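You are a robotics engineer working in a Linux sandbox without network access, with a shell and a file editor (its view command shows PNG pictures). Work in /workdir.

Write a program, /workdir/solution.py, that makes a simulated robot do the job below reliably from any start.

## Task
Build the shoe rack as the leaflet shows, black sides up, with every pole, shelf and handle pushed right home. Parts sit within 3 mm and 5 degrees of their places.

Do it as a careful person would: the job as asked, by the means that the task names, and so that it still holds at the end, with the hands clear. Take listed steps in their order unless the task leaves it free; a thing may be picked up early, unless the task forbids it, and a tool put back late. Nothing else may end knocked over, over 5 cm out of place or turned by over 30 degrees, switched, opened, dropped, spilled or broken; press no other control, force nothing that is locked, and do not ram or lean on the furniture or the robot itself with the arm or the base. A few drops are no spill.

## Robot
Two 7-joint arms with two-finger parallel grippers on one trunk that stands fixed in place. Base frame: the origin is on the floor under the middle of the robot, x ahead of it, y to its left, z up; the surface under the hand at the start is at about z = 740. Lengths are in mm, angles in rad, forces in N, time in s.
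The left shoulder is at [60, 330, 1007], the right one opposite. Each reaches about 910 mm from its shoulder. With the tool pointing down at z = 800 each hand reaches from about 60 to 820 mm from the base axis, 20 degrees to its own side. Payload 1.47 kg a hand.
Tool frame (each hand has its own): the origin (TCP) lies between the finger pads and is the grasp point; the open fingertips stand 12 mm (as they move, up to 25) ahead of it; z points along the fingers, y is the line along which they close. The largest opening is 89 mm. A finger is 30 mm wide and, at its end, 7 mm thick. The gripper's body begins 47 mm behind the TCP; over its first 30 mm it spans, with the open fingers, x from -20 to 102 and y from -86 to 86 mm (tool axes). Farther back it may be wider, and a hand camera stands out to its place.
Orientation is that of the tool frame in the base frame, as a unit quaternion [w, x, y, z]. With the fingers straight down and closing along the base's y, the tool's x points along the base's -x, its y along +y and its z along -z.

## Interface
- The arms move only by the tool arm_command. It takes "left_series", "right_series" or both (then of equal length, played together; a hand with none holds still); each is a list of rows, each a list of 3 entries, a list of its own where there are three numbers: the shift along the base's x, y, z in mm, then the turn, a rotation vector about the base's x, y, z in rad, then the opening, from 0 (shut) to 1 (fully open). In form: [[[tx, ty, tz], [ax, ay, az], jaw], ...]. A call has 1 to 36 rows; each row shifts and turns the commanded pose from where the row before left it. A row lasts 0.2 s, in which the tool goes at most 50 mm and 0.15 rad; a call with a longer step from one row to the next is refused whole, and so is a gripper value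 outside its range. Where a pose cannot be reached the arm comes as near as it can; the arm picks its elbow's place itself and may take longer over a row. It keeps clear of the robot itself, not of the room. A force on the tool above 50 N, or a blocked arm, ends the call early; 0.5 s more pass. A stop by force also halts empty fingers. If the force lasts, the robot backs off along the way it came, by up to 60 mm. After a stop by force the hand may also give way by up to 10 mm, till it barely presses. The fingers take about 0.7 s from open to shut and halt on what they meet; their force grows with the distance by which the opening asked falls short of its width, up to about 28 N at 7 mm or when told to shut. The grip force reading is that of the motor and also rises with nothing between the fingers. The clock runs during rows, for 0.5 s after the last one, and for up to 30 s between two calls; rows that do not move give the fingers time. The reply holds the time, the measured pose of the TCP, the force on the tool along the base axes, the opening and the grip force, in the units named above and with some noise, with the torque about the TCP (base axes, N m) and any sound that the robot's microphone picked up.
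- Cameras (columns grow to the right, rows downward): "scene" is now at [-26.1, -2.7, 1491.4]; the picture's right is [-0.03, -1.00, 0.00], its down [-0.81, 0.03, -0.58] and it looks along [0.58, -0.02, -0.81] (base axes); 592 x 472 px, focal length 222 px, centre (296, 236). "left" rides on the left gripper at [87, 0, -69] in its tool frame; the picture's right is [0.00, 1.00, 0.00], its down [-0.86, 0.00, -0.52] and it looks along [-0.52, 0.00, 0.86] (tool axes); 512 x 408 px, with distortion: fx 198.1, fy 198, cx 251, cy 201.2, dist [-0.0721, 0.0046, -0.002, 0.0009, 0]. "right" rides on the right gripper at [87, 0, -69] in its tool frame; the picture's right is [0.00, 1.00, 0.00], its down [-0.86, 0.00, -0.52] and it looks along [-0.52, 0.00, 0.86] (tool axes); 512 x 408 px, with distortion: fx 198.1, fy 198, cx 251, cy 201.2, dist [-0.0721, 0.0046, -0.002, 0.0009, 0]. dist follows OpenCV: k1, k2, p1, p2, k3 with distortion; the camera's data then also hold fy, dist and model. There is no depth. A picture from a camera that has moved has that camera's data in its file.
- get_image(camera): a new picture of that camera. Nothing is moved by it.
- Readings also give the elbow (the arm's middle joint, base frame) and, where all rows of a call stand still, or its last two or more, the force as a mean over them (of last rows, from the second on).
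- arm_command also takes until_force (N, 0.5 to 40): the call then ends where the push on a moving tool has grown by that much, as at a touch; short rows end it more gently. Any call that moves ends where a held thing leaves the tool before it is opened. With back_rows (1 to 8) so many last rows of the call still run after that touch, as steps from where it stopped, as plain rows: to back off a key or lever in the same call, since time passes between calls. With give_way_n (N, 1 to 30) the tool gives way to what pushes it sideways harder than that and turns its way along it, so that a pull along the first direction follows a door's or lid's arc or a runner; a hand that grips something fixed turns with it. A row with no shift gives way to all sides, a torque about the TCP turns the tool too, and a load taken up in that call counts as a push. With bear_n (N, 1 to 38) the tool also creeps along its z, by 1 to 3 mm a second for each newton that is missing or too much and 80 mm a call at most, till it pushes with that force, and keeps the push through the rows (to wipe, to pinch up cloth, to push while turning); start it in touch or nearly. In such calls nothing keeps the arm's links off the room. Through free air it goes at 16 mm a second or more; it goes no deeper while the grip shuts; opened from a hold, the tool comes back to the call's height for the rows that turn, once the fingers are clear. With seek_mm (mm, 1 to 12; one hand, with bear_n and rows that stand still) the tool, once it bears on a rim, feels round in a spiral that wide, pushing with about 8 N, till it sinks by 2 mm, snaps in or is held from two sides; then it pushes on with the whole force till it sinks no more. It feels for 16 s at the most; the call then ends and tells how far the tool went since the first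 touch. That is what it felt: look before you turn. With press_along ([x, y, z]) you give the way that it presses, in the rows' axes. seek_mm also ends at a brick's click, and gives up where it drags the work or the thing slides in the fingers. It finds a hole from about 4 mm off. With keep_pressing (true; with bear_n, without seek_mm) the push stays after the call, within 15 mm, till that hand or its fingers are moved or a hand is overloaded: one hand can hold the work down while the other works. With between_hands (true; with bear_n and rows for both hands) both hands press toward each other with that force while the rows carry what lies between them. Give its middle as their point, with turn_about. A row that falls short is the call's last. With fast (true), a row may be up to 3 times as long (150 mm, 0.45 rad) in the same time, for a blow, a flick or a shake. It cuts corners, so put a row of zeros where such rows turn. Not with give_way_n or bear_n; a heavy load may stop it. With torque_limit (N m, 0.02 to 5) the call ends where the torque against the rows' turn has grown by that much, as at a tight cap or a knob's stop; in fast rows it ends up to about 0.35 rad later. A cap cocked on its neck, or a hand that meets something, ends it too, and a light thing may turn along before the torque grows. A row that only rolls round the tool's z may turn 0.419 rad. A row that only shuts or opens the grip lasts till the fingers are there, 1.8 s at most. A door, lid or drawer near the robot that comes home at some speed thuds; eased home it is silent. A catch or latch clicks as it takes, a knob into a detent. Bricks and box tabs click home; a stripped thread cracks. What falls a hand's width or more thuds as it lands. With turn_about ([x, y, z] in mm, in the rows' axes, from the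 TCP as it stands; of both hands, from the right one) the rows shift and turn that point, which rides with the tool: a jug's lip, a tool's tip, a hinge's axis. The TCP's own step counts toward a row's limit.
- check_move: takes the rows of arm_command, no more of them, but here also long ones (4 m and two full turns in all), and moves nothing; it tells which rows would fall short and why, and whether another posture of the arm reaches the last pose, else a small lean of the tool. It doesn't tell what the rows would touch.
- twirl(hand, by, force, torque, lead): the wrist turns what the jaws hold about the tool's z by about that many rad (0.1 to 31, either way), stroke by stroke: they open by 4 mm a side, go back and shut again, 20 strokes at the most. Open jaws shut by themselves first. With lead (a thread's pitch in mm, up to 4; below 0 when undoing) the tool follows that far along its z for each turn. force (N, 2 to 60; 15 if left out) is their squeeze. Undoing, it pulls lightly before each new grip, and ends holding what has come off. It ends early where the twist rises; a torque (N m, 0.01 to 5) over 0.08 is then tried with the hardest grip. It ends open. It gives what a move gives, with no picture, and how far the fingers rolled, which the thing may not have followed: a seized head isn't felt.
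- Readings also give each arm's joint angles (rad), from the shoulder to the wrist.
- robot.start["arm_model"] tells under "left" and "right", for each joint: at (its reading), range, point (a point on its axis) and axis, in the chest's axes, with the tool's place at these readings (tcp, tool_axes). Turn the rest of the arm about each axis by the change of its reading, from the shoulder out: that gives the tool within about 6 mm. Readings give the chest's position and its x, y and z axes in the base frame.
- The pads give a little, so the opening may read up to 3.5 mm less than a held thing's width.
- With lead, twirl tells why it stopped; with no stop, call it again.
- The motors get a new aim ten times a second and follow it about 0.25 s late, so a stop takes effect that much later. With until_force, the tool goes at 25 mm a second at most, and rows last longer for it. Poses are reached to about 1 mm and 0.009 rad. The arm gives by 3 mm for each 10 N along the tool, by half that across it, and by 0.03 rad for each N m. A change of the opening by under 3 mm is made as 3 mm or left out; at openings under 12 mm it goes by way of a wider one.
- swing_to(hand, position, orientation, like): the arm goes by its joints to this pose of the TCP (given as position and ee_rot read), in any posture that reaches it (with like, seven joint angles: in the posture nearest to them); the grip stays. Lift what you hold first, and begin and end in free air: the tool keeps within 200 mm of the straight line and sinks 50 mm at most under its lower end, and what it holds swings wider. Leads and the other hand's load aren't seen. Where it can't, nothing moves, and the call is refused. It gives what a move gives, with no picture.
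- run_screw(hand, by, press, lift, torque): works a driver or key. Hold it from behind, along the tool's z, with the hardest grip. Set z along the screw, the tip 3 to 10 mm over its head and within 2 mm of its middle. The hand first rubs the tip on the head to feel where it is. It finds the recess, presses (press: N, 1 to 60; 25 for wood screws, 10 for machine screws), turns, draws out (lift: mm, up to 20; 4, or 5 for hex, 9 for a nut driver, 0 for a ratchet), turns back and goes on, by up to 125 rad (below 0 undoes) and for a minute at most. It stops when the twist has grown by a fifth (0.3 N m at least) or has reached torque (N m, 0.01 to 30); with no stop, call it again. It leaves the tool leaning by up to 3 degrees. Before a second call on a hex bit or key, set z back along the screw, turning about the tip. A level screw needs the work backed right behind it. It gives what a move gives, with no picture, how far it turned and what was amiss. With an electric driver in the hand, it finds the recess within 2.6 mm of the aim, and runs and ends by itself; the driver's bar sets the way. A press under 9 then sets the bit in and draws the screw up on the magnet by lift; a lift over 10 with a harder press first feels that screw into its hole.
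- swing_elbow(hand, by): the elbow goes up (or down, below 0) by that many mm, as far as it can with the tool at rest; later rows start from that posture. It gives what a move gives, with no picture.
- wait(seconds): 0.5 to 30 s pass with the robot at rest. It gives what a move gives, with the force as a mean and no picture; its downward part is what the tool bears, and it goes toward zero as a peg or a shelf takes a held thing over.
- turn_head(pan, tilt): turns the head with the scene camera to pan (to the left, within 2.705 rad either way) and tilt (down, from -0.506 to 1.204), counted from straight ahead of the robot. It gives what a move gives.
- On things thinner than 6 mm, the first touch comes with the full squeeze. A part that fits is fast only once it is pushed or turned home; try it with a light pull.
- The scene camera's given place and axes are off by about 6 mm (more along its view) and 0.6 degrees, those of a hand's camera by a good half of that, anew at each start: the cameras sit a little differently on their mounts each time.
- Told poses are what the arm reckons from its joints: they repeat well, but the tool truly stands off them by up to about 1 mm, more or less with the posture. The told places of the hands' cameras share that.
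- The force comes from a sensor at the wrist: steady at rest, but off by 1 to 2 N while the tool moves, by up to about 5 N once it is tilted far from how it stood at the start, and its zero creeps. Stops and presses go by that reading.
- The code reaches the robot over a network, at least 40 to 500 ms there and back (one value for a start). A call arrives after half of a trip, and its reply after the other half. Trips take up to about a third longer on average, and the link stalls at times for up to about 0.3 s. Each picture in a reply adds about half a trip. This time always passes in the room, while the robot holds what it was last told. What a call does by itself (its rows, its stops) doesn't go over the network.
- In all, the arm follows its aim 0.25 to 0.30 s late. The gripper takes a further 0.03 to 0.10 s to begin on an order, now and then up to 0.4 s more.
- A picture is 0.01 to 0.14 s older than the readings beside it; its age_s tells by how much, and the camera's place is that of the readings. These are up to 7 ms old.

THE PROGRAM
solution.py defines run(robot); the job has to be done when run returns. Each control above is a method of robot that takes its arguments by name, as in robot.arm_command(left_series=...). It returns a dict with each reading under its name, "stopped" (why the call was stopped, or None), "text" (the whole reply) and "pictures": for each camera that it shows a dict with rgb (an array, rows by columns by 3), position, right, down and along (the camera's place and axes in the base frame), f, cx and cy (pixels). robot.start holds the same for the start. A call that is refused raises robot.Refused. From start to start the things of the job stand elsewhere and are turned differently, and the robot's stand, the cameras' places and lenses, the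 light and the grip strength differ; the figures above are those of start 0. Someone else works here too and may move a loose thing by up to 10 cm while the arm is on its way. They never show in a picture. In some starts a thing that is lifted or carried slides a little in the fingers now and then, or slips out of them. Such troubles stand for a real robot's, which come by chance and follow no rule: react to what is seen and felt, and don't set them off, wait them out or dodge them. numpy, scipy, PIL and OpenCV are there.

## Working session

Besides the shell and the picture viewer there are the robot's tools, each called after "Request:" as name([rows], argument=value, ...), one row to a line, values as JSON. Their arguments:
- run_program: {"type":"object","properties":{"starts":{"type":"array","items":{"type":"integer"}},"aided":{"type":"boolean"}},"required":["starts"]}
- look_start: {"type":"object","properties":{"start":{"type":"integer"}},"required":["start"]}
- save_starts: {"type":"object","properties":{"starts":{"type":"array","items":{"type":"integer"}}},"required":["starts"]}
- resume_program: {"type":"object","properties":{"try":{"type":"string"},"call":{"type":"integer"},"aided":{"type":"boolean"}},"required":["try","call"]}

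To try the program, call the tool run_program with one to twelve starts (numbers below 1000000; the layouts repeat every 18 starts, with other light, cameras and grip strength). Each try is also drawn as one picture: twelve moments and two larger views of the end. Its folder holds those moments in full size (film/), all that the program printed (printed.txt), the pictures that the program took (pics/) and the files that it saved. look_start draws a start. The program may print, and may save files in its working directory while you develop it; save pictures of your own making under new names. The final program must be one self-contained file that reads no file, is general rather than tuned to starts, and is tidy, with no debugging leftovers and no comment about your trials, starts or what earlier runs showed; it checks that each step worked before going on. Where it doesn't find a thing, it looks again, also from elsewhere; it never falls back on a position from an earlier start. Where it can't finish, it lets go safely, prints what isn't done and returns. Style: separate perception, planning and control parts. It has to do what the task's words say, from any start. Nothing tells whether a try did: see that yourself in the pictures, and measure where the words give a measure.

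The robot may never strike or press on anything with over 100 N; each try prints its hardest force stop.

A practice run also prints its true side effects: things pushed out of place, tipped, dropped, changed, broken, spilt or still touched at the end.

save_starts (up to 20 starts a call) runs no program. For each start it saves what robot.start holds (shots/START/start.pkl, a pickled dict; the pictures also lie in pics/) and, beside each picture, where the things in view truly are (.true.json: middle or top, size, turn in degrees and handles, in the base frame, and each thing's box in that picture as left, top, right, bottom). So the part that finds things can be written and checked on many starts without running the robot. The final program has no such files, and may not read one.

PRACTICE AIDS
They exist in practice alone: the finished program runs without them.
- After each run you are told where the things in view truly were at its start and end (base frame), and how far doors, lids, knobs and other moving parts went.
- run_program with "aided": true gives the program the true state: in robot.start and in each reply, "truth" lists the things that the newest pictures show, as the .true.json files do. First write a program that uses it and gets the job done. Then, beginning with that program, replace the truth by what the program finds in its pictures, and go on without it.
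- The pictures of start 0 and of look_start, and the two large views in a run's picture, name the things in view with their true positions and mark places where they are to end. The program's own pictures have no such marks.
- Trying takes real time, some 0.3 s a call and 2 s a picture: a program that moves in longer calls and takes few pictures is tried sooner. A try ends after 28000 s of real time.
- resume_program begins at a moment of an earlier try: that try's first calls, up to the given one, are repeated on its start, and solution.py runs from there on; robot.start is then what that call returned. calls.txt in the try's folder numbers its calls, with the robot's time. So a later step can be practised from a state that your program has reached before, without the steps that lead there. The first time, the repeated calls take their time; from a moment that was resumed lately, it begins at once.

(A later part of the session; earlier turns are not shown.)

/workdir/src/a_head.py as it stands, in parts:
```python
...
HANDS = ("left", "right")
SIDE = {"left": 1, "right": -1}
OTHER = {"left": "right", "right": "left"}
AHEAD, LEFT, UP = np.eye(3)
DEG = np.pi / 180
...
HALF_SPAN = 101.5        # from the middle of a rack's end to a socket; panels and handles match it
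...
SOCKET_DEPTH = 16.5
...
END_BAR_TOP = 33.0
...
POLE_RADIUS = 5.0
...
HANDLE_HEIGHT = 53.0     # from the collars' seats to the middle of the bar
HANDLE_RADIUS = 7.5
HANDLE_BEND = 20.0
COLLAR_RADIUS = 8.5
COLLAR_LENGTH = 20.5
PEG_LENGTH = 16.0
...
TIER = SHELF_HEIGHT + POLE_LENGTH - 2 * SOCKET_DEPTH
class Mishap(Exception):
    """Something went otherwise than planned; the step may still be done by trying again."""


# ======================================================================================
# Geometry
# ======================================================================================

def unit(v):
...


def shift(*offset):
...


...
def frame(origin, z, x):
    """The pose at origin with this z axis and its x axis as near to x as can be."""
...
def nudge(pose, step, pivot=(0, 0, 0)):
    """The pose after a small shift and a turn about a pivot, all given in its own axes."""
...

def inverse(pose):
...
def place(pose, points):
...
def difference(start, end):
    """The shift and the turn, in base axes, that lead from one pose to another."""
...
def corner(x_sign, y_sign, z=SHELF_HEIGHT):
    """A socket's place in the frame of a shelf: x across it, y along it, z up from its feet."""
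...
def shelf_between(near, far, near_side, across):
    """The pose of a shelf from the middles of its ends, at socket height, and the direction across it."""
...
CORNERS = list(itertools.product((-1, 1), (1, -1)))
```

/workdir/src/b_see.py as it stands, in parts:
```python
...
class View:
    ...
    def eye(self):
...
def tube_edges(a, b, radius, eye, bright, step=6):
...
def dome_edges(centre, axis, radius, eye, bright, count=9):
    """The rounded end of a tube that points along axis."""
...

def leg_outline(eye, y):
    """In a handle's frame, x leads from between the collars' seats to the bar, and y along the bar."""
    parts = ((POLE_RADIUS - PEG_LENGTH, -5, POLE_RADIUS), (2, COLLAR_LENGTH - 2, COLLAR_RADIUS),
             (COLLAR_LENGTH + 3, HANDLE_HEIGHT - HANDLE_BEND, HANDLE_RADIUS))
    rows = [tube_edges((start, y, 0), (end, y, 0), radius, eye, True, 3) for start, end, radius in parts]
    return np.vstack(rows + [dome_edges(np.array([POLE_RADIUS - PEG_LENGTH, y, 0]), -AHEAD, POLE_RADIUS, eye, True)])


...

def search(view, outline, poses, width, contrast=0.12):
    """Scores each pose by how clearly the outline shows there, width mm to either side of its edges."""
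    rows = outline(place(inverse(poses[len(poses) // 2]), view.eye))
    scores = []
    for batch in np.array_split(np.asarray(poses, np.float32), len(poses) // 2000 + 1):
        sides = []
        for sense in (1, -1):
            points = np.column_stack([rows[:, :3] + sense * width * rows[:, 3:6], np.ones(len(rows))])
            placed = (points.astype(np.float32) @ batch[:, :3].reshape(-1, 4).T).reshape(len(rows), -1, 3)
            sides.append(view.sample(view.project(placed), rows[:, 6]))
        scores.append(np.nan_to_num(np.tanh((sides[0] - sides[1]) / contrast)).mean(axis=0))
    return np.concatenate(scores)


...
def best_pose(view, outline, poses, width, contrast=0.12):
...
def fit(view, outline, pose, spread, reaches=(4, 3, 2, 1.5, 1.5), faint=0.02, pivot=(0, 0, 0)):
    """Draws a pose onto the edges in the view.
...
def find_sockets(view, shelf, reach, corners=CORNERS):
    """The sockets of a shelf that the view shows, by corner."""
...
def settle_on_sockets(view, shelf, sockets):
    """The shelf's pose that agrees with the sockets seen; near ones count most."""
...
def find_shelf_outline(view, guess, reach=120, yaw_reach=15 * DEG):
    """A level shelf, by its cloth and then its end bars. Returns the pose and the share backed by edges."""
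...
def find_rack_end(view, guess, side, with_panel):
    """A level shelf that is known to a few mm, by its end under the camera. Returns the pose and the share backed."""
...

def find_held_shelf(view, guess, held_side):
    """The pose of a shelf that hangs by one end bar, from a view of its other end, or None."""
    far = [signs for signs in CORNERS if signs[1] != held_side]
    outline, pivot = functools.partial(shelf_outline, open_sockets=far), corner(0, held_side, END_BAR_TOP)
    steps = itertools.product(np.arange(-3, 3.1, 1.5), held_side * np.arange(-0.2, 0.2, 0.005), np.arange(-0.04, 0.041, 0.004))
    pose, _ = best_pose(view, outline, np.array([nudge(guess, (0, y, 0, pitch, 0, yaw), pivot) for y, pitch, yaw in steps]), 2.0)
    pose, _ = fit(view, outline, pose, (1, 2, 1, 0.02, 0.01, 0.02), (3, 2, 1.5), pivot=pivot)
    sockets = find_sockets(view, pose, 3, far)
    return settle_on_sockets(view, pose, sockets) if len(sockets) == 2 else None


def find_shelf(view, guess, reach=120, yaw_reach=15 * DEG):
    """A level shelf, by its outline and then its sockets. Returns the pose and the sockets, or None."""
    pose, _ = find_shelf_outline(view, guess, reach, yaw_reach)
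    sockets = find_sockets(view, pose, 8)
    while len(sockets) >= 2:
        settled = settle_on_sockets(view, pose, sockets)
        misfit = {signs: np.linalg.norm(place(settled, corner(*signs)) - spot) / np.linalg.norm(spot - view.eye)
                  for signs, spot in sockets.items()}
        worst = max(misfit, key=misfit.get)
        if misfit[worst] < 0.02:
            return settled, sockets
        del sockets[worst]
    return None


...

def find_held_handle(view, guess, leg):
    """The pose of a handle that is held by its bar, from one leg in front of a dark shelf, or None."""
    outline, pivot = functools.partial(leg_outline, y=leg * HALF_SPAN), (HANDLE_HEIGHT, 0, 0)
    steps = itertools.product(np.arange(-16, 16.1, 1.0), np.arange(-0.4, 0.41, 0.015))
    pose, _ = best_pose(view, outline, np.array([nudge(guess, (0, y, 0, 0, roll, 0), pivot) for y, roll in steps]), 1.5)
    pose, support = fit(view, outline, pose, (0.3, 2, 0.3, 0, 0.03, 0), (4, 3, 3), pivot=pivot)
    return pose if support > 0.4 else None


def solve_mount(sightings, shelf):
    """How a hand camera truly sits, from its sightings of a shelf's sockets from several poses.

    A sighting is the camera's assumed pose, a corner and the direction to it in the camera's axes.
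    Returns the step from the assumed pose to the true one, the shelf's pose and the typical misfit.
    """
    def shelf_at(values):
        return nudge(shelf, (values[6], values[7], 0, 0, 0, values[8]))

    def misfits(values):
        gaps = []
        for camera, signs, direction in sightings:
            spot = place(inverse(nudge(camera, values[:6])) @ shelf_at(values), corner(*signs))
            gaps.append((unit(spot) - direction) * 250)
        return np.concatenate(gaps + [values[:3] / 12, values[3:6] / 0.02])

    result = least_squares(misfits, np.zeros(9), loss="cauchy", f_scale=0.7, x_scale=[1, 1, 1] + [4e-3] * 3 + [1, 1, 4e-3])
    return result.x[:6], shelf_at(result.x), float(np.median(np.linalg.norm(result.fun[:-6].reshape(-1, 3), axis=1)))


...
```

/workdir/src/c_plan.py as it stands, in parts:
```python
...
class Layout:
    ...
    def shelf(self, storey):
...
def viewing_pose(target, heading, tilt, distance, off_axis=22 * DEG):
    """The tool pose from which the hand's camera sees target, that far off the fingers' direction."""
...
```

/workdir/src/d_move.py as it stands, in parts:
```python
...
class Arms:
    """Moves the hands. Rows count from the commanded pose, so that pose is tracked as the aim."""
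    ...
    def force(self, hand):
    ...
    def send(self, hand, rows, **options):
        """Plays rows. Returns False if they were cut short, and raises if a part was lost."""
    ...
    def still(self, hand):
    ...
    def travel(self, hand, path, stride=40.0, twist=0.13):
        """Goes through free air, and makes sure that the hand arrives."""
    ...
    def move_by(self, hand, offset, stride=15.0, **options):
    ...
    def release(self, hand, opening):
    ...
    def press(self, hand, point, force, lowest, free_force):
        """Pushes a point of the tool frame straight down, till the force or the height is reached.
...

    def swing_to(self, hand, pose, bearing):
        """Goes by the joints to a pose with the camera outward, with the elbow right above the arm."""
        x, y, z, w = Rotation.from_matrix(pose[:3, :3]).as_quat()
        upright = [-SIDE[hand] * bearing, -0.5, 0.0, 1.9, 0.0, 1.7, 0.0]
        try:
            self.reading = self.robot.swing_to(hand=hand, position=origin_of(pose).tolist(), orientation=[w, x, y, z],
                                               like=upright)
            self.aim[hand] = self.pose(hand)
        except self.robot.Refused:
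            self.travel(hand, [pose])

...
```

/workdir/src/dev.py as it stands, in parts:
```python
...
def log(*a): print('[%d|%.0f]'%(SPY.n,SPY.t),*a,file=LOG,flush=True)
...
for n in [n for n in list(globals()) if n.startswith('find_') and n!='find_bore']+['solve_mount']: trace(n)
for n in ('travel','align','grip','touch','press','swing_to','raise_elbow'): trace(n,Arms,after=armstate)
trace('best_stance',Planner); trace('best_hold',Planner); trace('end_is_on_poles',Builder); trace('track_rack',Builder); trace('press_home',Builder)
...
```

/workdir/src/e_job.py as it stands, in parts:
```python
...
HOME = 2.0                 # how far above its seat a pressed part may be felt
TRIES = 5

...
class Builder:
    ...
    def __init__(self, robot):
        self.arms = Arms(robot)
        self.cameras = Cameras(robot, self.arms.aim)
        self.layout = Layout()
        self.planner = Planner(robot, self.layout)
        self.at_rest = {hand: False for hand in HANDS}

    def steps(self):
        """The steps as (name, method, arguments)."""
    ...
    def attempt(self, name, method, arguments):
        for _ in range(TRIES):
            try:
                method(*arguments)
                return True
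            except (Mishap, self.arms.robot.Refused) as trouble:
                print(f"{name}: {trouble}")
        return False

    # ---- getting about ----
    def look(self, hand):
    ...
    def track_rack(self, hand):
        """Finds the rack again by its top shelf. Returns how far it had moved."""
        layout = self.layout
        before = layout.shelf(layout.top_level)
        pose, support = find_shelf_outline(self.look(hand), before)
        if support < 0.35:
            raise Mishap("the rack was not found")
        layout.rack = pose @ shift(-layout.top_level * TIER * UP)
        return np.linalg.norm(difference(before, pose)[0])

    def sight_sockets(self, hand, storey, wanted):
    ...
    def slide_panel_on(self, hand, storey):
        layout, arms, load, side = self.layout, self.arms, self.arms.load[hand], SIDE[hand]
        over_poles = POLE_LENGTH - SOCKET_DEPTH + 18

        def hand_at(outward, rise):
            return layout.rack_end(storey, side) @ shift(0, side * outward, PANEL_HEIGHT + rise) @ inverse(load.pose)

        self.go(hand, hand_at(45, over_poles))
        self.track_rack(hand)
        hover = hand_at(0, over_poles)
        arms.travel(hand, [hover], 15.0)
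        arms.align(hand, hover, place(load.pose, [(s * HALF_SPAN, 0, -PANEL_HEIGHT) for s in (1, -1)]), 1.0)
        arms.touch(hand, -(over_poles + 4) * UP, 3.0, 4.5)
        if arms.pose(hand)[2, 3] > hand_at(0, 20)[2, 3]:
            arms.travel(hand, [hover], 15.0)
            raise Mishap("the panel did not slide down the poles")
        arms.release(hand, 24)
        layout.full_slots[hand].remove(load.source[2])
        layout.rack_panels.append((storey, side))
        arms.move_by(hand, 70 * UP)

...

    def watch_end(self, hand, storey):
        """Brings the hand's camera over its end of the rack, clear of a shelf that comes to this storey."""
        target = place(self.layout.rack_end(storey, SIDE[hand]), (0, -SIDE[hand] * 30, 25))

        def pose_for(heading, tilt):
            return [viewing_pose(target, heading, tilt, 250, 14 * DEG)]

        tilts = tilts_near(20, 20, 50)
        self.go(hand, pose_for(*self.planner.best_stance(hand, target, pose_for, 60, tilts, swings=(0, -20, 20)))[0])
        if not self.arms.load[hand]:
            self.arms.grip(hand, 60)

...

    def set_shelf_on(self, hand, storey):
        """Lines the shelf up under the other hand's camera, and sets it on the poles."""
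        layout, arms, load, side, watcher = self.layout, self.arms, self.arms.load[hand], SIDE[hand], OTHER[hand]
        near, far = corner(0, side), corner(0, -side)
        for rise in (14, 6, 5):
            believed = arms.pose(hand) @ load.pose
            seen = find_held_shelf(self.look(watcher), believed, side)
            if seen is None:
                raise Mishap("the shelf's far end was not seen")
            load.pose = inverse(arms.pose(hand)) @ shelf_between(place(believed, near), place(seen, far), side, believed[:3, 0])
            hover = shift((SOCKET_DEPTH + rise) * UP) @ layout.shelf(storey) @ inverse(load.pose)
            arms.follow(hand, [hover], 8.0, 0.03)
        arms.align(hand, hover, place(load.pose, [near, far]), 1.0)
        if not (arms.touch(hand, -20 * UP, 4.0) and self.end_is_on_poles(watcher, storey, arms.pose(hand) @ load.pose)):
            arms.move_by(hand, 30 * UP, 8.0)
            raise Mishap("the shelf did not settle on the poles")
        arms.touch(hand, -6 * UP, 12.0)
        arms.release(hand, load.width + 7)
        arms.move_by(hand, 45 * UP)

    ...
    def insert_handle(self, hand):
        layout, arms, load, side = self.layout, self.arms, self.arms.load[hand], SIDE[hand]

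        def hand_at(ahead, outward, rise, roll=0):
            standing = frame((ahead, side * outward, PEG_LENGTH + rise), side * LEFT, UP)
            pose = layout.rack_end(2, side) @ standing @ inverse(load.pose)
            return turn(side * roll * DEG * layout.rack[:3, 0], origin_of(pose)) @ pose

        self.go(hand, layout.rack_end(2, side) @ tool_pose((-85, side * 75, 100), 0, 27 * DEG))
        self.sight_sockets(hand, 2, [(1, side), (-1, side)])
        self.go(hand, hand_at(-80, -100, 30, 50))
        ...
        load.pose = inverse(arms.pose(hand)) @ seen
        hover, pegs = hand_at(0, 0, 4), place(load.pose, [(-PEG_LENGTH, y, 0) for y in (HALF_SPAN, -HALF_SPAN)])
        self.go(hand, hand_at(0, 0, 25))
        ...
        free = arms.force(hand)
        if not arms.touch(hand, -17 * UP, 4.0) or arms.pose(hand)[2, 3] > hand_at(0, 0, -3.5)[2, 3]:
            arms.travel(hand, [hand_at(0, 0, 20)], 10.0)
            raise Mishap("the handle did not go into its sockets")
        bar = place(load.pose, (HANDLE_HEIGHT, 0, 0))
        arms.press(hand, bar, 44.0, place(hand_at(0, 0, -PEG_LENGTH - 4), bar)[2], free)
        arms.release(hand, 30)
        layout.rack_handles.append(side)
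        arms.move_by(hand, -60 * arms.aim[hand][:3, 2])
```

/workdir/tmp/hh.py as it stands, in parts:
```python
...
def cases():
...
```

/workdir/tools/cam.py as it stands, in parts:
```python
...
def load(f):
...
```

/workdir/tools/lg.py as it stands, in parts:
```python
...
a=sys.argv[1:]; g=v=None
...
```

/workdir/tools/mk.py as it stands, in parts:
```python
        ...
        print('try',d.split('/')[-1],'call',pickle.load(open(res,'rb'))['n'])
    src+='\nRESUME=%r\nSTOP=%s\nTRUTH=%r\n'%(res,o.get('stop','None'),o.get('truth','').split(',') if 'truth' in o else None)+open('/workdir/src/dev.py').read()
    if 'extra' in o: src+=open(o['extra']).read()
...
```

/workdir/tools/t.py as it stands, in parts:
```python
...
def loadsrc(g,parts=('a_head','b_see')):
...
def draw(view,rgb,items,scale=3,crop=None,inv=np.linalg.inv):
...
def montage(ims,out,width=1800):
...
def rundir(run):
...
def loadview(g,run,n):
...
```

```bash
cd /workdir; cat > tmp/x.py <<'E'
import sys,re,glob,pickle,numpy as np
for d in sorted(glob.glob('runs/042_start*')):
    steps={}; step=0
    for l in open(d+'/log.txt'):
        m=re.search(r'===== (\d+)',l)
        if m: step=int(m.group(1))
        m=re.search(r'view (\d+) (left|right)',l)
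        if m: steps[int(m.group(1))]=step
    out={}
    for n,st in steps.items():
        T=pickle.load(open('%s/v%04d.pkl'%(d,n),'rb'))['truth'] or []
        sh=[t for t in T if t['name'].endswith('shelf') and 930<t['centre'][2]<940 and t['tilt']==0]
        if not sh: continue
        for t in T:
            c=t['centre']
            if t['name'].endswith('pole') and 1015<c[2]<1030 and t['tilt']<1:
                k='L' if c[1]>sh[0]['centre'][1] else 'R'
                out.setdefault(st,{}).setdefault(k,[]).append(int(c[2])-1020)
    print(d[5:],' '.join('%d:'%st+''.join('%s%d'%(k,max(v)) for k,v in sorted(o.items())) for st,o in out.items()))
E
python3 tmp/x.py; python3 tools/lg.py 42.13 9 9 -g 'press' | cut -c1-150
```

```text
042_start10 11:L0 12:L1 13:L1R-1 14:L2R0 15:L2R0 16:L2R0 17:L0R0 18:L-1R0
042_start12 11:L-1 12:L0 13:L1R-1 14:L2R0 15:L2R0 16:L2R0 17:L0R-1 18:L-1R0
042_start13 11:L1 12:L1 13:L1R-1 14:L3R0
042_start14 
042_start15 11:L0 12:L0 13:L1R-1 14:L2R0 15:L2R0 16:L2R0
042_start16 11:L-1 12:L0 13:L1 14:L2R0 15:L2R0 16:L2R0 17:L0R0 18:L-1R0
042_start19 11:L-1 12:L0 13:L1R0 14:L2R1 15:L2R1 16:L2R1 17:L0R-1
042_start4 11:L-1 12:L0 13:L1R-1 14:L2R0 15:L2R0 16:L2R0 17:L0R-1 18:L-1R0
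042_start5 11:L-1 12:L0 13:L1R-1 14:L2R0 15:L3R1 16:L3R1 17:L0R-1 18:L-1R0
042_start6 11:L-1 12:L0 13:L1 14:L3R0 15:L3R1 16:L3R1 17:L0R-1 18:L-1R0
042_start8 11:L-1 12:L1 13:L2 14:L3R0 15:L3R0 16:L3R0 17:L0R-1 18:L-1R0
042_start9 11:L-1 12:L0 13:L0R0 14:L2R1 15:L2R1 16:L2R1 17:L0R-1 18:L-1R0
[221] ===== 9 shelf 2
[268] press -> (944.441, 43.600) right at <513.8 -231.8 970.3 y12.29 z(0.082 0.021 -0.996)> F[ 0.1 -0.8 3. ] o0.0 sw-1
[269] press_home -> 0.441
[282] press -> (944.311, 43.300) left at <533.6 169.0 969.8 y-18.66 z(0.075 -0.026 -0.997)> F[-1. 1.7 2.3] o0.0 sw-0
[283] press_home -> 0.311
[292] press -> (944.321, 42.500) right at <513.4 -230.2 969.9 y12.30 z(0.082 0.019 -0.996)> F[0.6 0.3 2.8] o0.0 sw-1
[293] press_home -> 0.321
[303] press -> (943.839, 43.000) left at <535.1 168.0 969.5 y-18.45 z(0.084 -0.022 -0.996)> F[-0.7 0.7 2.4] o0.0 sw-0
[304] press_home -> -0.161
```

```bash
cd /workdir; cp -r src tmp/src_bak2; python3 - <<'E'
p='/workdir/src/b_see.py'; s=open(p).read()
old=s[s.index('def find_held_shelf('):s.index('def find_shelf(view')]
new='''def find_held_shelf(view, guess, held_side):
    """The pose of a shelf that hangs by one end bar, from a view of its other end, or None."""
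    far = [signs for signs in CORNERS if signs[1] != held_side]
    outline, pivot = functools.partial(shelf_outline, open_sockets=far), corner(0, held_side, END_BAR_TOP)
    candidates = []
    for pitches in np.split(np.arange(-40, 40) * 0.005 * held_side, 10):
        steps = itertools.product(np.arange(-4.5, 4.6, 1.5), pitches, np.arange(-0.04, 0.041, 0.004))
        poses = np.array([nudge(guess, (0, y, 0, pitch, 0, yaw), pivot) for y, pitch, yaw in steps])
        pose, _ = best_pose(view, outline, poses, 2.0)
        candidates.append(fit(view, outline, pose, (1, 2, 1, 0.02, 0.01, 0.02), (3, 2, 1.5), pivot=pivot))
    for pose, _ in sorted(candidates, key=lambda candidate: -candidate[1])[:3]:
        sockets = find_sockets(view, pose, 3, far)
        if len(sockets) == 2 and abs(np.linalg.norm(np.subtract(*sockets.values())) - 2 * HALF_SPAN) < 3:
            return settle_on_sockets(view, pose, sockets)
    return None


'''
s=s.replace(old,new)
old=s[s.index('def find_held_handle('):s.index('def solve_mount(')]
new='''def find_held_handle(view, guess, leg):
    """The pose of a handle that is held by its bar, from one leg in front of a dark shelf, or None.

    So near the camera, any error of its mount shows. The outline may therefore shift freely, but of
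    that fit only the slide along the bar and the roll round it are kept.
    """
    outline, pivot = functools.partial(half_handle_outline, leg=leg), np.array([HANDLE_HEIGHT, leg * 60, 0])
    steps = itertools.product(np.arange(-3, 3.1, 1.5), np.arange(-16, 16.1, 1.0), np.arange(-0.4, 0.41, 0.02))
    pose, _ = best_pose(view, outline, np.array([nudge(guess, (x, y, 0, 0, roll, 0), pivot) for x, y, roll in steps]), 1.5)
    pose, support = fit(view, outline, pose, (3, 3, 3, 0.01, 0.05, 0.01), (6, 4, 3, 3, 3), pivot=pivot)
    change = inverse(guess) @ pose
    slide, roll = place(change, pivot)[1] - pivot[1], difference(np.eye(4), change)[1][1]
    return nudge(guess, (0, slide, 0, 0, roll, 0), pivot) if support > 0.5 else None


'''
s=s.replace(old,new)
old=s[s.index('def leg_outline('):s.index('def search(')]
new='''def half_handle_outline(eye, leg):
    """In a handle's frame, x leads from between the collars' seats to the bar, and y along the bar."""
    y = leg * HALF_SPAN
    parts = ((POLE_RADIUS - PEG_LENGTH, -5, POLE_RADIUS), (2, COLLAR_LENGTH - 2, COLLAR_RADIUS),
             (COLLAR_LENGTH + 3, HANDLE_HEIGHT - HANDLE_BEND, HANDLE_RADIUS))
    rows = [tube_edges((start, y, 0), (end, y, 0), radius, eye, True, 3) for start, end, radius in parts]
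    rows.append(tube_edges((HANDLE_HEIGHT, leg * 3, 0), (HANDLE_HEIGHT, y - leg * HANDLE_BEND, 0), HANDLE_RADIUS, eye, True, 5))
    return np.vstack(rows + [dome_edges(np.array([POLE_RADIUS - PEG_LENGTH, y, 0]), -AHEAD, POLE_RADIUS, eye, True)])


def handle_outline(eye):
    return np.vstack([half_handle_outline(eye, leg) for leg in (1, -1)])


'''
s=s.replace(old,new)
open(p,'w').write(s)
E
cat > tmp/x.py <<'E'
import sys; sys.path.insert(0,'tmp')
import hh
from hh import *
C=[(run,hand,pose,loadview(G,run,n)) for run,(n,hand),pose in cases()]
errs=[];rr=[]; rng=np.random.default_rng(0); t0=time.time()
for run,hand,pose,V in C:
    c=place(pose,(25,0,0)); leg=SIDE[hand]
    ts=[t for t in V.meta['truth'] or [] if t['name'].endswith('handle') and np.linalg.norm(t['centre']-c)<30]
    out=[]
    for k in range(3):
        g=nudge(pose,(0,rng.uniform(-10,10)*(k>0),0,0,rng.uniform(-.25,.25)*(k>0),0),(HANDLE_HEIGHT,0,0))
        p=find_held_handle(V,g,leg); out.append(None if p is None else (round(np.arcsin(p[2,2])/DEG,1),round(place(inverse(pose)@p,(HANDLE_HEIGHT,0,0))[1],1)))
    print(run,hand,ts and ts[0]['tilt'],[tuple(map(float,o)) if o else o for o in out])
    if ts: errs.append(out[0][0]-ts[0]['tilt'])
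print(np.mean(errs),np.std(errs),(time.time()-t0)/len(C)/3)
E
python3 tmp/x.py
```

```text
36.11 left 51 [(49.7, -0.7), (49.7, -0.7), (49.1, -0.7)]
36.11 right [] [(50.0, 0.0), (50.0, 0.0), (50.4, 0.0)]
36.17 left 50 [(49.9, -0.5), (49.8, -0.5), (49.9, -0.5)]
36.17 right [] [(50.6, 0.1), (50.9, 0.0), (50.8, 0.0)]
36.7 left 50 [(49.5, 0.1), (49.5, 0.1), (49.6, 0.1)]
36.7 right [] [(50.3, 0.1), (49.9, 0.1), (50.9, 0.1)]
42.10 left 50 [(49.3, -0.1), (49.3, -0.1), (49.3, -0.1)]
42.10 left 54 [(52.5, -0.0), (51.8, -0.1), (52.5, -0.0)]
42.10 right [] [(50.3, -0.1), (50.0, -0.1), (50.1, -0.1)]
42.12 left 50 [(48.7, -0.2), (48.8, -0.2), (48.7, -0.2)]
42.12 right [] [(49.9, -0.2), (50.0, -0.2), (50.1, -0.2)]
42.16 left 50 [(49.7, -0.1), (49.6, -0.1), (49.1, -0.1)]
42.16 left 54 [(54.0, 0.0), (54.4, 0.0), (53.5, 0.0)]
42.16 right [] [(49.2, -0.1), (49.5, -0.1), (49.8, -0.1)]
42.19 left 51 [(51.1, -0.3), (50.6, -0.3), (51.2, -0.3)]
42.4 left 50 [(47.8, 0.0), (47.5, 0.0), (47.7, 0.0)]
42.4 right [] [(48.9, 0.3), (48.7, 0.3), (48.8, 0.3)]
42.5 left 50 [(49.2, -0.1), (49.2, -0.1), (49.4, -0.1)]
42.5 right [] [(49.7, 0.2), (49.6, 0.2), (49.8, 0.2)]
42.6 left 50 [(49.4, -0.6), (49.6, -0.6), (49.9, -0.6)]
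42.6 right [] [(51.3, 0.0), (51.4, 0.0), (51.4, 0.0)]
42.8 left 50 [(48.8, 0.1), (48.8, 0.1), (48.9, 0.1)]
42.8 right [] [(50.7, 0.5), (51.2, 0.4), (50.9, 0.5)]
42.9 left 48 [(48.3, -0.1), (48.3, -0.1), (48.2, -0.1)]
42.9 right [] [(47.1, 0.3), (46.5, 0.3), (46.6, 0.3)]
-0.7214285714285715 0.6847090846573054 0.15499106407165528
```

```bash
cd /workdir; cat > tmp/hs2.py <<'E'
import sys,re; sys.path.insert(0,'tools')
from t import *
G=globals(); loadsrc(G)
np.set_printoptions(precision=1,suppress=True)
def cases():
    for d in sorted(glob.glob('runs/042_start*')):
        run='%d.%s'%(int(d[5:8]),d.split('start')[1]); view=None; last=None; held=False
        for l in open(d+'/log.txt'):
            m=re.search(r'view (\d+) (left|right)',l)
            if m: view=(int(m.group(1)),m.group(2)); held=False
            if 'HELD shelf' in l: held=True
            m=re.search(r'find_held_shelf +-> <(\S+) (\S+) (\S+) y(\S+) z\((\S+) (\S+) (\S+)\)',l)
            if m:
                v=[float(x) for x in m.groups()]; z=unit(v[4:7]); yaw=v[3]*DEG
                x=np.array([np.cos(yaw),np.sin(yaw),0]); x[2]=-(x@z)/z[2]; last=frame(v[:3],z,x)
                yield run,view,last,True
            elif 'find_held_shelf' in l and held and run=='42.14' and view[0]>259 and view[0]<280: yield run,view,last,False
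rng=np.random.default_rng(0); n=bad=0; t0=time.time(); E=[]
for run,(k,hand),pose,ok in cases():
    V=loadview(G,run,k); hs=-SIDE[hand]; far=corner(0,-hs)
    g=nudge(pose,(rng.uniform(-1,1),rng.uniform(-2,2),rng.uniform(-1,1),rng.uniform(-.1,.1),rng.uniform(-.005,.005),rng.uniform(-.02,.02)),corner(0,hs,33))
    p=find_held_shelf(V,g,hs); n+=1
    if p is None: print(run,k,'none'); bad+=1; continue
    e=place(p,far)-place(pose,far); E.append(e)
    if np.abs(e).max()>2 or not ok: print(run,k,ok,e)
print(n,bad,np.std(E,0),(time.time()-t0)/n)
E
python3 tmp/hs2.py
```

```text
42.14 261 False [ 0.1 -0.2 -2.5]
42.14 264 False [ 0.4 -0.1 -2.2]
42.14 267 False [ 0.2 -0.1 -2.2]
42.14 270 False [ 0.1 -0.1 -2.2]
42.5 486 none
88 1 [0.2 0.  0.5] 0.4576338448307731
```

```bash
cd /workdir; python3 - <<'E'
p='/workdir/src/e_job.py'; s=open(p).read()
def rep(a,b):
    global s
    assert s.count(a)==1,(s.count(a),a); s=s.replace(a,b)
rep('''        """Finds the rack again by its top shelf. Returns how far it had moved."""
        layout = self.layout
        before = layout.shelf(layout.top_level)
        pose, support = find_shelf_outline(self.look(hand), before)
        if support < 0.35:
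            raise Mishap("the rack was not found")
        layout.rack = pose @ shift(-layout.top_level * TIER * UP)
        return np.linalg.norm(difference(before, pose)[0])
''','''        """Finds the rack again by its top shelf, most exactly at the hand's end. Returns how far it had moved."""
        layout, view, side = self.layout, self.look(hand), SIDE[hand]
        before = layout.shelf(layout.top_level)
        pose, _ = find_shelf_outline(view, before)
        pose, support = find_rack_end(view, pose, side, (layout.top_level, side) in layout.rack_panels)
        if support < 0.6:
            raise Mishap("the rack was not found")
        layout.rack = pose @ shift(-layout.top_level * TIER * UP)
        return np.linalg.norm(difference(before, pose)[0])
''')
rep('''    def watch_end(self, hand, storey):''','''    def watch_end(self, hand, storey, distance=260):''')
rep("viewing_pose(target, heading, tilt, 250, 14 * DEG)","viewing_pose(target, heading, tilt, distance, 14 * DEG)")
rep('''        for rise in (14, 6, 5):
            believed = arms.pose(hand) @ load.pose
            seen = find_held_shelf(self.look(watcher), believed, side)
            if seen is None:
                raise Mishap("the shelf's far end was not seen")
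            load.pose = inverse(arms.pose(hand)) @ shelf_between(place(believed, near), place(seen, far), side, believed[:3, 0])
            hover = shift((SOCKET_DEPTH + rise) * UP) @ layout.shelf(storey) @ inverse(load.pose)
''','''        for rise in (14, 6, 5):
            self.sight_far_end(hand, storey)
            hover = layout.shelf(storey) @ shift(0, self.aim_off(), SOCKET_DEPTH + rise) @ inverse(load.pose)
''')
rep('''            raise Mishap("the shelf did not settle on the poles")''','''            raise Miss("the shelf did not settle on the poles")''')
rep('''    def set_shelf_on(self, hand, storey):''','''    def sight_far_end(self, hand, storey):
        """Finds how the shelf hangs in the hand, with the other hand's camera; it backs off if it has to."""
        tool, load, side = self.arms.pose(hand), self.arms.load[hand], SIDE[hand]
        believed = tool @ load.pose
        for distance in (None, 310, 350):
            if distance:
                self.watch_end(OTHER[hand], storey, distance)
            seen = find_held_shelf(self.look(OTHER[hand]), believed, side)
            if seen is not None:
                ends = place(believed, corner(0, side)), place(seen, corner(0, -side))
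                load.pose = inverse(tool) @ shelf_between(*ends, side, believed[:3, 0])
                return
        raise Mishap("the shelf's far end was not seen")

    def set_shelf_on(self, hand, storey):''')
rep('''        for _ in range(TRIES):
            try:
                method(*arguments)
                return True
            except (Mishap, self.arms.robot.Refused) as trouble:
                print(f"{name}: {trouble}")
        return False
''','''        self.misses = 0
        for _ in range(TRIES):
            try:
                method(*arguments)
                return True
            except (Mishap, self.arms.robot.Refused) as trouble:
                self.misses += isinstance(trouble, Miss)
                print(f"{name}: {trouble}")
        return False

    def aim_off(self):
        """How far along the rack to aim beside where it is seen: nothing, unless a part has missed twice."""
        return 0.0 if self.misses < 2 else 3.0 * (-1) ** self.misses
''')
rep('''        self.at_rest = {hand: False for hand in HANDS}
''','''        self.at_rest = {hand: False for hand in HANDS}
        self.misses = 0
''')
rep("TRIES = 5","TRIES = 7")
rep('''        hover = hand_at(0, over_poles)
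''','''        hover = hand_at(self.aim_off(), over_poles)
''')
rep('''raise Mishap("the panel did not slide down the poles")''','''raise Miss("the panel did not slide down the poles")''')
rep('''        hover, pegs = hand_at(0, 0, 4), place(''','''        hover, pegs = hand_at(0, self.aim_off(), 4), place(''')
rep('''raise Mishap("the handle did not go into its sockets")''','''raise Miss("the handle did not go into its sockets")''')
open(p,'w').write(s)
p='/workdir/src/a_head.py'; s=open(p).read()
rep('''trying again."""
''','''trying again."""


class Miss(Mishap):
    """A part did not find its way onto the rack."""
''')
open(p,'w').write(s)
E
cat > tmp/x_h.py <<'E'

_touch=Arms.touch
def touch(s,hand,offset,force=3.0,stride=2.0):
    if abs(offset[2]+17)<0.01:
        BUILDER.look(hand)
        for dy in (-11,11):
            s.move_by(hand,dy*LEFT); s.move_by(hand,-3*UP); BUILDER.look(hand); s.move_by(hand,3*UP); s.move_by(hand,-dy*LEFT)
        r=_touch(s,hand,offset,force,stride); BUILDER.look(hand); return r
    return _touch(s,hand,offset,force,stride)
Arms.touch=touch
E
python3 tools/mk.py resume=42.19:17 extra=tmp/x_h.py
```

```text
try 042_start19 call 571
```

Request:
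resume_program(try="042_start19", call=571, aided=true)

```text
start 19: the program ran to its end; ended at 1085 s after 174 calls; force stops 0; side effects: none; picture: runs/043_start19/film.png
truly, at the start (base frame, mm): cloth shelf middle [529.0, -8.0, 763.0], turned -88.0 degrees; cloth shelf middle [494.0, 447.0, 763.0], turned 0.0 degrees; cloth shelf middle [534.0, -512.0, 763.0], turned 0.0 degrees; steel pole middle [695.0, 181.0, 825.0], turned -92.0 degrees; steel pole middle [696.0, 131.0, 825.0], turned -92.0 degrees; steel pole middle [692.0, 83.0, 825.0], turned -92.0 degrees; steel pole middle [690.0, 33.0, 825.0], turned -92.0 degrees; sleeved panel middle [543.0, 250.0, 812.0], turned -90.0 degrees; sleeved panel middle [654.0, -283.0, 812.0], turned -83.0 degrees; steel pole middle [689.0, -17.0, 825.0], turned -92.0 degrees; steel pole middle [690.0, -65.0, 825.0], turned -92.0 degrees; steel pole middle [689.0, -119.0, 825.0], turned -92.0 degrees; steel pole middle [687.0, -167.0, 825.0], turned -92.0 degrees; sleeved panel middle [543.0, 300.0, 812.0], turned -90.0 degrees; sleeved panel middle [660.0, -333.0, 812.0], turned -83.0 degrees; rack handle middle [346.0, 129.0, 748.0], turned 3.0 degrees
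truly, at the end (base frame, mm): cloth shelf middle [531.0, -9.0, 763.0], turned -88.0 degrees; cloth shelf middle [531.0, -9.0, 934.0], turned -88.0 degrees; cloth shelf middle [530.0, -9.0, 1105.0], turned 92.0 degrees; sleeved panel middle [523.0, 193.0, 846.0], turned -88.0 degrees; sleeved panel middle [539.0, -212.0, 846.0], turned -88.0 degrees; steel pole middle [640.0, -207.0, 848.0], turned -152.0 degrees; steel pole middle [437.0, -215.0, 1019.0], turned -79.0 degrees; sleeved panel middle [523.0, 194.0, 1017.0], turned -88.0 degrees; sleeved panel middle [539.0, -210.0, 1017.0], turned -88.0 degrees; rack handle middle [523.0, 194.0, 1152.0], turned 92.0 degrees; rack handle middle [538.0, -211.0, 1151.0], turned -88.0 degrees
NOT DONE []
calls 745 clock 1084.8 cpu 4
```

```bash
cd /workdir; python3 tools/lg.py 43 17 18 -g 'view|find_held|touch|press ' | cut -c1-150 | head -40; cat > tmp/x.py <<'E'
import sys,re; sys.path.insert(0,'tools')
from t import *
G=globals(); loadsrc(G)
np.set_printoptions(precision=1,suppress=True)
ns=sorted(int(f[-8:-4]) for f in glob.glob(rundir(43)+'/v*.pkl'))
print(ns)
ims=[]
for n in ns[4:8]+ns[12:16]:
    V=loadview(G,43,n); ims.append(draw(V,V.rgb,[],1))
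montage(ims,'tmp/a.png',2100)
E
python3 tmp/x.py
```

```text
[571] ===== 17 left handle
[579] view 579 left
[581] view 581 left
[583] touch -> True left at <370.1 137.7 767.5 y92.46 z(0.207 0.011 -0.978)> F[0. 0. 1.4] o26.1 sw0
[591] view 591 left
[595] view 595 left
[595] find_held_handle -> <443.4 135.0 1175.6 y-87.87 z(-0.019 0.638 0.770)>
[603] view 603 left
[606] view 606 left
[611] view 611 left
[614] touch -> True left at <528.8 215.6 1182.6 y2.34 z(0.041 -0.970 0.239)> F[-3.2 5.9 -1.2] o14.8 sw-17
[615] view 615 left
[623] press -> (1176.965, 41.000) left at <528.8 217.0 1175.6 y2.40 z(0.039 -0.969 0.243)> F[-3.2 8.6 4.6] o14.5 sw-17
[632] touch -> True left at <531.8 190.0 1218.9 y-16.18 z(0.169 -0.046 -0.985)> F[0.1 0.3 1.2] o0.0 sw-20
[638] press -> (1186.504, 42.500) left at <532.0 190.2 1215.1 y-16.28 z(0.170 -0.048 -0.984)> F[0.1 1.6 4.9] o0.0 sw-19
[642] touch -> True left at <593.5 193.4 1217.9 y-14.70 z(0.327 -0.086 -0.941)> F[0.6 0.4 1. ] o0.0 sw-22
[648] press -> (1186.220, 36.400) left at <592.8 193.0 1214.6 y-14.62 z(0.331 -0.082 -0.940)> F[0.4 0.2 3.8] o0.0 sw-21
[652] touch -> True left at <469.4 187.1 1214.2 y-18.91 z(0.088 -0.029 -0.996)> F[0.2 0.3 1.3] o0.0 sw-31
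[657] press -> (1186.214, 35.800) left at <469.4 187.2 1212.1 y-18.91 z(0.085 -0.026 -0.996)> F[0.2 0. 3.4] o0.0 sw-31
[658] ===== 18 right handle
[667] view 667 right
[669] view 669 right
[672] touch -> True right at <371.3 -147.7 768.4 y-86.68 z(0.211 0.009 -0.977)> F[-0.5 -0.1 2. ] o26.1 sw1
[680] view 680 right
[683] view 683 right
[683] find_held_handle -> <455.8 -155.4 1172.1 y92.10 z(0.032 -0.688 0.725)>
[690] view 690 right
[693] view 693 right
[698] view 698 right
[701] touch -> True right at <548.1 -230.1 1187.5 y2.28 z(-0.039 0.984 0.172)> F[0.5 0.1 0.8] o14.8 sw12
[702] view 702 right
[709] press -> (1177.735, 42.800) right at <547.9 -229.8 1175.7 y2.28 z(-0.039 0.984 0.172)> F[ 0.6 -0.6 2.6] o14.8 sw13
[716] touch -> True right at <549.1 -206.8 1213.3 y14.02 z(0.164 0.050 -0.985)> F[0.5 0.2 1.1] o0.0 sw5
[722] press -> (1185.640, 42.900) right at <548.6 -207.0 1212.9 y13.93 z(0.171 0.047 -0.984)> F[0.4 0.6 3. ] o0.0 sw5
[725] touch -> True right at <609.1 -204.7 1214.8 y12.75 z(0.335 0.071 -0.940)> F[0.4 0.2 0.8] o0.0 sw9
[732] press -> (1185.693, 37.000) right at <609.1 -205.3 1214.2 y13.03 z(0.335 0.068 -0.940)> F[0.3 0.6 3. ] o0.0 sw10
[736] touch -> True right at <486.2 -207.7 1212.0 y16.11 z(0.081 0.024 -0.996)> F[0.5 0.4 0.6] o0.0 sw-9
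[741] press -> (1185.633, 36.400) right at <485.7 -207.4 1211.8 y15.86 z(0.077 0.029 -0.997)> F[0.6 0.4 3. ] o0.0 sw-9
[579, 581, 591, 595, 603, 606, 611, 615, 667, 669, 680, 683, 690, 693, 698, 702]
```

View /workdir/tmp/a.png

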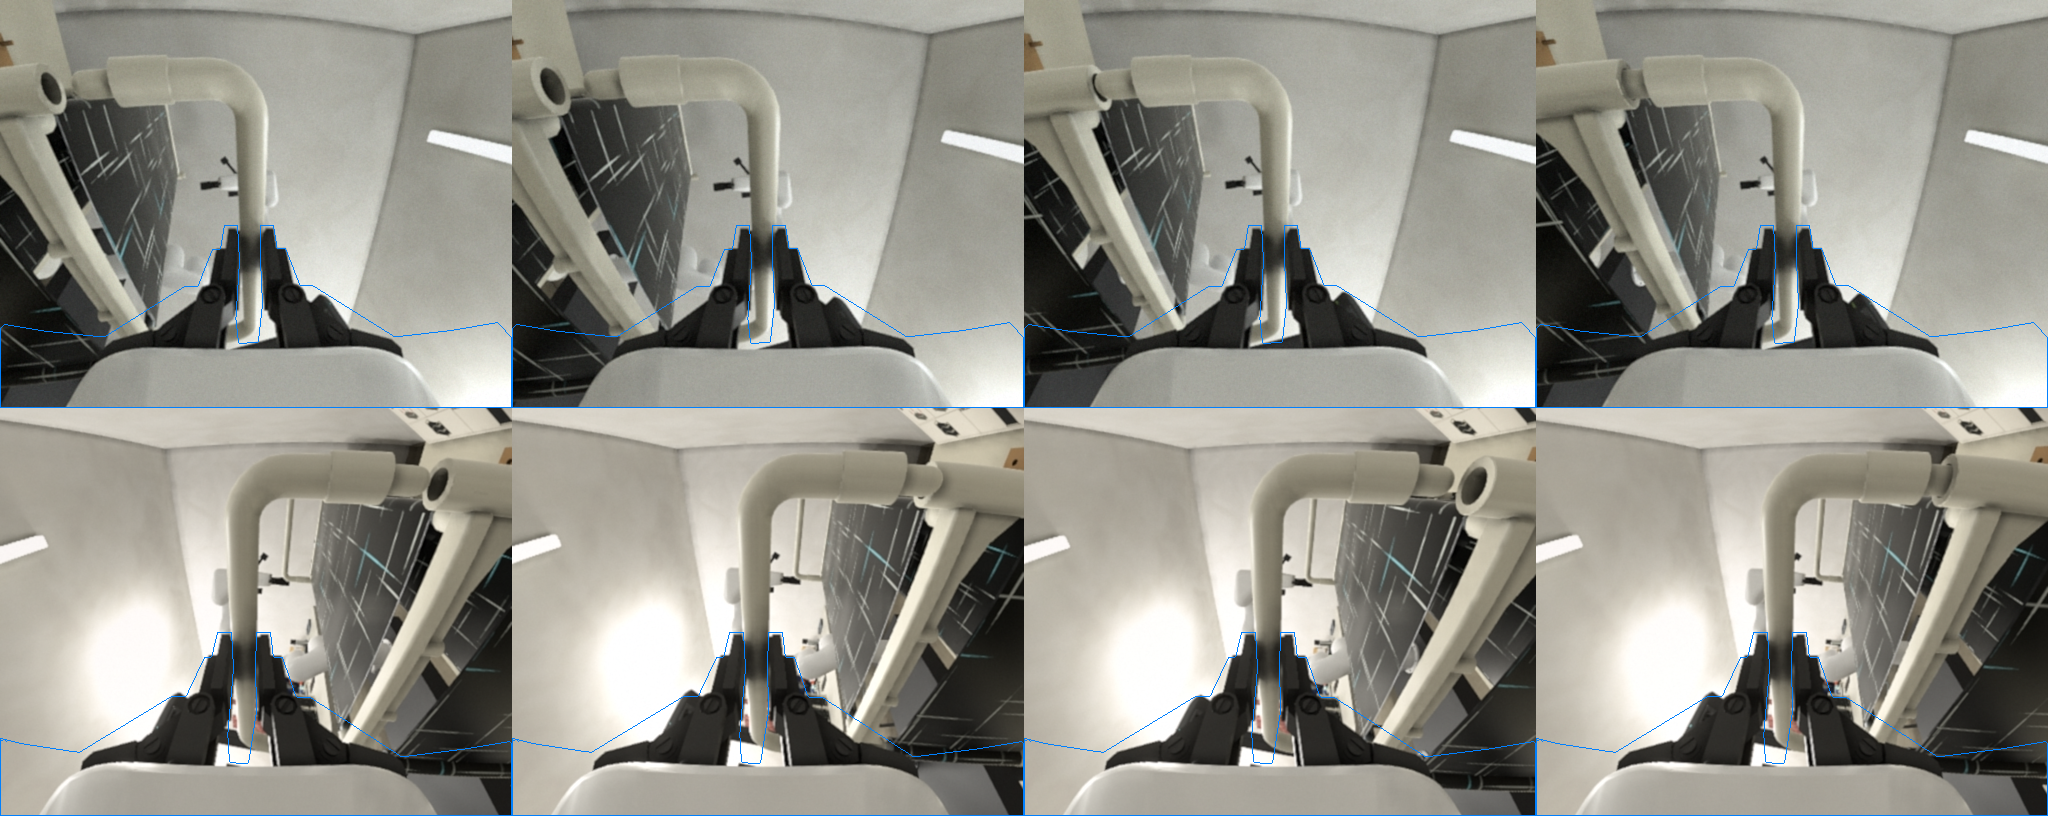

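```bash
cd /workdir; python3 - <<'E'
p='/workdir/src/e_job.py'; s=open(p).read()
def rep(a,b):
    global s
    assert s.count(a)==1,(s.count(a),a); s=s.replace(a,b)
rep('''        if not arms.touch(hand, -17 * UP, 4.0) or arms.pose(hand)[2, 3] > hand_at(0, 0, -3.5)[2, 3]:
            arms.travel(hand, [hand_at(0, 0, 20)], 10.0)
            raise Miss("the handle did not go into its sockets")
        bar = place(load.pose, (HANDLE_HEIGHT, 0, 0))
        arms.press(hand, bar, 44.0, place(hand_at(0, 0, -PEG_LENGTH - 4), bar)[2], free)
        arms.release(hand, 30)
''','''        entered = arms.touch(hand, -17 * UP, 4.0) and arms.pose(hand)[2, 3] < hand_at(0, 0, -3.5)[2, 3]
        if entered:
            bar = place(load.pose, (HANDLE_HEIGHT, 0, 0))
            arms.press(hand, bar, 44.0, place(hand_at(0, 0, -PEG_LENGTH - 4), bar)[2], free)
        if not (entered and arms.pull(hand, 4.0, free) > 1.8):
            arms.travel(hand, [hand_at(0, 0, 20)], 10.0)
            raise Miss("the handle did not go into its sockets")
        arms.release(hand, 30)
''')
open(p,'w').write(s)
p='/workdir/src/d_move.py'; s=open(p).read()
rep('''    def swing_to(self''','''    def pull(self, hand, rise, free_force):
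        """Lifts the hand a little and lowers it again. Returns the force that held it back."""
        self.move_by(hand, rise * UP, 2.0)
        self.send(hand, [self.still(hand)] * 3)
        drag = free_force[2] - self.force(hand)[2]
        self.move_by(hand, -rise * UP, 2.0)
        return drag

    def swing_to(self''')
open(p,'w').write(s)
p='/workdir/src/dev.py'; s=open(p).read()
rep("'press','swing_to'","'press','pull','swing_to'")
open(p,'w').write(s)
E
cat > tmp/x_h.py <<'E'

_touch=Arms.touch; FORCED=[-9,9]
def touch(s,hand,offset,force=3.0,stride=2.0):
    if abs(offset[2]+17)<0.01 and FORCED and (hand=='left')==(len(FORCED)==2):
        s.move_by(hand,SIDE[hand]*FORCED.pop(0)*LEFT); log('FORCED MISS')
    return _touch(s,hand,offset,force,stride)
Arms.touch=touch
E
python3 tools/mk.py resume=42.19:17 extra=tmp/x_h.py
```

```text
try 042_start19 call 571
```

Request:
resume_program(try="042_start19", call=571, aided=true)

```text
start 19: the program ran to its end; ended at 1121 s after 187 calls; force stops 0; side effects: none; picture: runs/044_start19/film.png
truly, at the start (base frame, mm): cloth shelf middle [529.0, -8.0, 763.0], turned -88.0 degrees; cloth shelf middle [494.0, 447.0, 763.0], turned 0.0 degrees; cloth shelf middle [534.0, -512.0, 763.0], turned 0.0 degrees; steel pole middle [695.0, 181.0, 825.0], turned -92.0 degrees; steel pole middle [696.0, 131.0, 825.0], turned -92.0 degrees; steel pole middle [692.0, 83.0, 825.0], turned -92.0 degrees; steel pole middle [690.0, 33.0, 825.0], turned -92.0 degrees; sleeved panel middle [543.0, 250.0, 812.0], turned -90.0 degrees; sleeved panel middle [654.0, -283.0, 812.0], turned -83.0 degrees; steel pole middle [689.0, -17.0, 825.0], turned -92.0 degrees; steel pole middle [690.0, -65.0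, 825.0], turned -92.0 degrees; steel pole middle [689.0, -119.0, 825.0], turned -92.0 degrees; steel pole middle [687.0, -167.0, 825.0], turned -92.0 degrees; sleeved panel middle [543.0, 300.0, 812.0], turned -90.0 degrees; sleeved panel middle [660.0, -333.0, 812.0], turned -83.0 degrees; rack handle middle [346.0, 129.0, 748.0], turned 3.0 degrees
truly, at the end (base frame, mm): cloth shelf middle [531.0, -8.0, 763.0], turned -88.0 degrees; cloth shelf middle [531.0, -8.0, 934.0], turned -88.0 degrees; cloth shelf middle [531.0, -8.0, 1105.0], turned 92.0 degrees; sleeved panel middle [524.0, 194.0, 846.0], turned -88.0 degrees; sleeved panel middle [539.0, -211.0, 846.0], turned -88.0 degrees; steel pole middle [640.0, -206.0, 848.0], turned -152.0 degrees; steel pole middle [437.0, -214.0, 1019.0], turned -79.0 degrees; sleeved panel middle [524.0, 195.0, 1017.0], turned -88.0 degrees; sleeved panel middle [539.0, -209.0, 1017.0], turned -88.0 degrees; rack handle middle [523.0, 195.0, 1152.0], turned 92.0 degrees; rack handle middle [538.0, -210.0, 1151.0], turned -88.0 degrees
(step 17 call 605) left handle: the handle did not go into its sockets
(step 18 call 694) right handle: the handle did not go into its sockets
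NOT DONE []
calls 758 clock 1121.4 cpu 4
```

```bash
cd /workdir; python3 tools/lg.py 44 17 18 -g 'FORCED|find_held_h|find_sock|pull|EXC|press |track_r|>>|align' | cut -c1-150 | grep -v ' o0.0' | head -50
```

```text
[571] ===== 17 left handle
[578] >> left hand out of reach, approached as far as the arm can: row 1
[581] align left at <369.2 137.9 800.8 y92.70 z(0.204 0.012 -0.979)> F[ 0.4 -0.1 1. ] o26.1 sw-1
[590] find_sockets -> {(-1, 1):[ 421. 189.8 1128. ], (1, 1):[ 623.5 197.5 1128. ]}
[592] >> left hand out of reach, approached as far as the arm can: row 1
[594] find_held_handle -> <443.3 134.5 1176.3 y-87.82 z(-0.023 0.626 0.780)>
[597] >> left hand out of reach, approached as far as the arm can: row 1
[602] align left at <528.2 214.3 1194.8 y2.15 z(0.035 -0.969 0.246)> F[-3.2 5.7 -2.4] o14.8 sw18
[603] FORCED MISS
[605] EXC Miss('the handle did not go into its sockets')
[605] ===== 17 left handle
[607] >> left hand out of reach, approached as far as the arm can: row 1
[609] >> left hand out of reach, approached as far as the arm can: row 1
[611] >> left hand out of reach, approached as far as the arm can: row 1
[612] find_sockets -> {(-1, 1):[ 420.6 190. 1128. ], (1, 1):[ 625.4 196.9 1128. ]}
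[615] find_held_handle -> <443.3 133.9 1173.4 y-88.29 z(-0.024 0.670 0.742)>
[619] align left at <529.3 214.3 1195.9 y1.81 z(0.030 -0.976 0.214)> F[-3. 5.7 -2.4] o14.8 sw4
[627] press -> (1178.965, 43.300) left at <529.2 215.0 1174.5 y2.27 z(0.039 -0.974 0.223)> F[-3.1 6.2 -0.1] o14.8 sw6
[630] pull -> 2.700 left at <529.3 214.7 1175.6 y2.18 z(0.038 -0.974 0.223)> F[-3.2 6.4 0.3] o14.8 sw6
[663] ===== 18 right handle
[670] >> right hand out of reach, approached as far as the arm can: row 1
[673] align right at <370.0 -147.9 801.2 y-86.94 z(0.208 0.006 -0.978)> F[0.6 0.6 0.3] o26.1 sw-2
[682] find_sockets -> {(-1, -1):[ 436.3 -214.4 1128. ], (1, -1):[ 639.8 -205.8 1128. ]}
[685] find_held_handle -> <455.5 -157.9 1175.0 y92.58 z(0.031 -0.625 0.780)>
[688] >> right hand out of reach, approached as far as the arm can: row 1
[691] align right at <546.1 -231.7 1195.2 y2.47 z(-0.041 0.967 0.253)> F[0.6 0.2 0.1] o14.8 sw11
[692] FORCED MISS
[694] EXC Miss('the handle did not go into its sockets')
[694] ===== 18 right handle
[698] >> right hand out of reach, approached as far as the arm can: row 1
[699] find_sockets -> {(-1, -1):[ 436.9 -214.5 1128. ], (1, -1):[ 639.8 -206.3 1128. ]}
[702] find_held_handle -> <456.8 -157.4 1173.0 y91.93 z(0.026 -0.654 0.756)>
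[709] align right at <547.2 -232.1 1196.2 y2.04 z(-0.035 0.973 0.226)> F[ 0.7 0.3 -0.1] o14.8 sw9
[717] press -> (1179.379, 43.700) right at <547.6 -230.8 1174.9 y2.38 z(-0.040 0.975 0.221)> F[ 0.2 -0.2 2. ] o14.8 sw11
[720] pull -> 3.100 right at <547.9 -230.4 1175.9 y2.29 z(-0.039 0.974 0.223)> F[ 0.8 -0.4 3.1] o14.8 sw11
```

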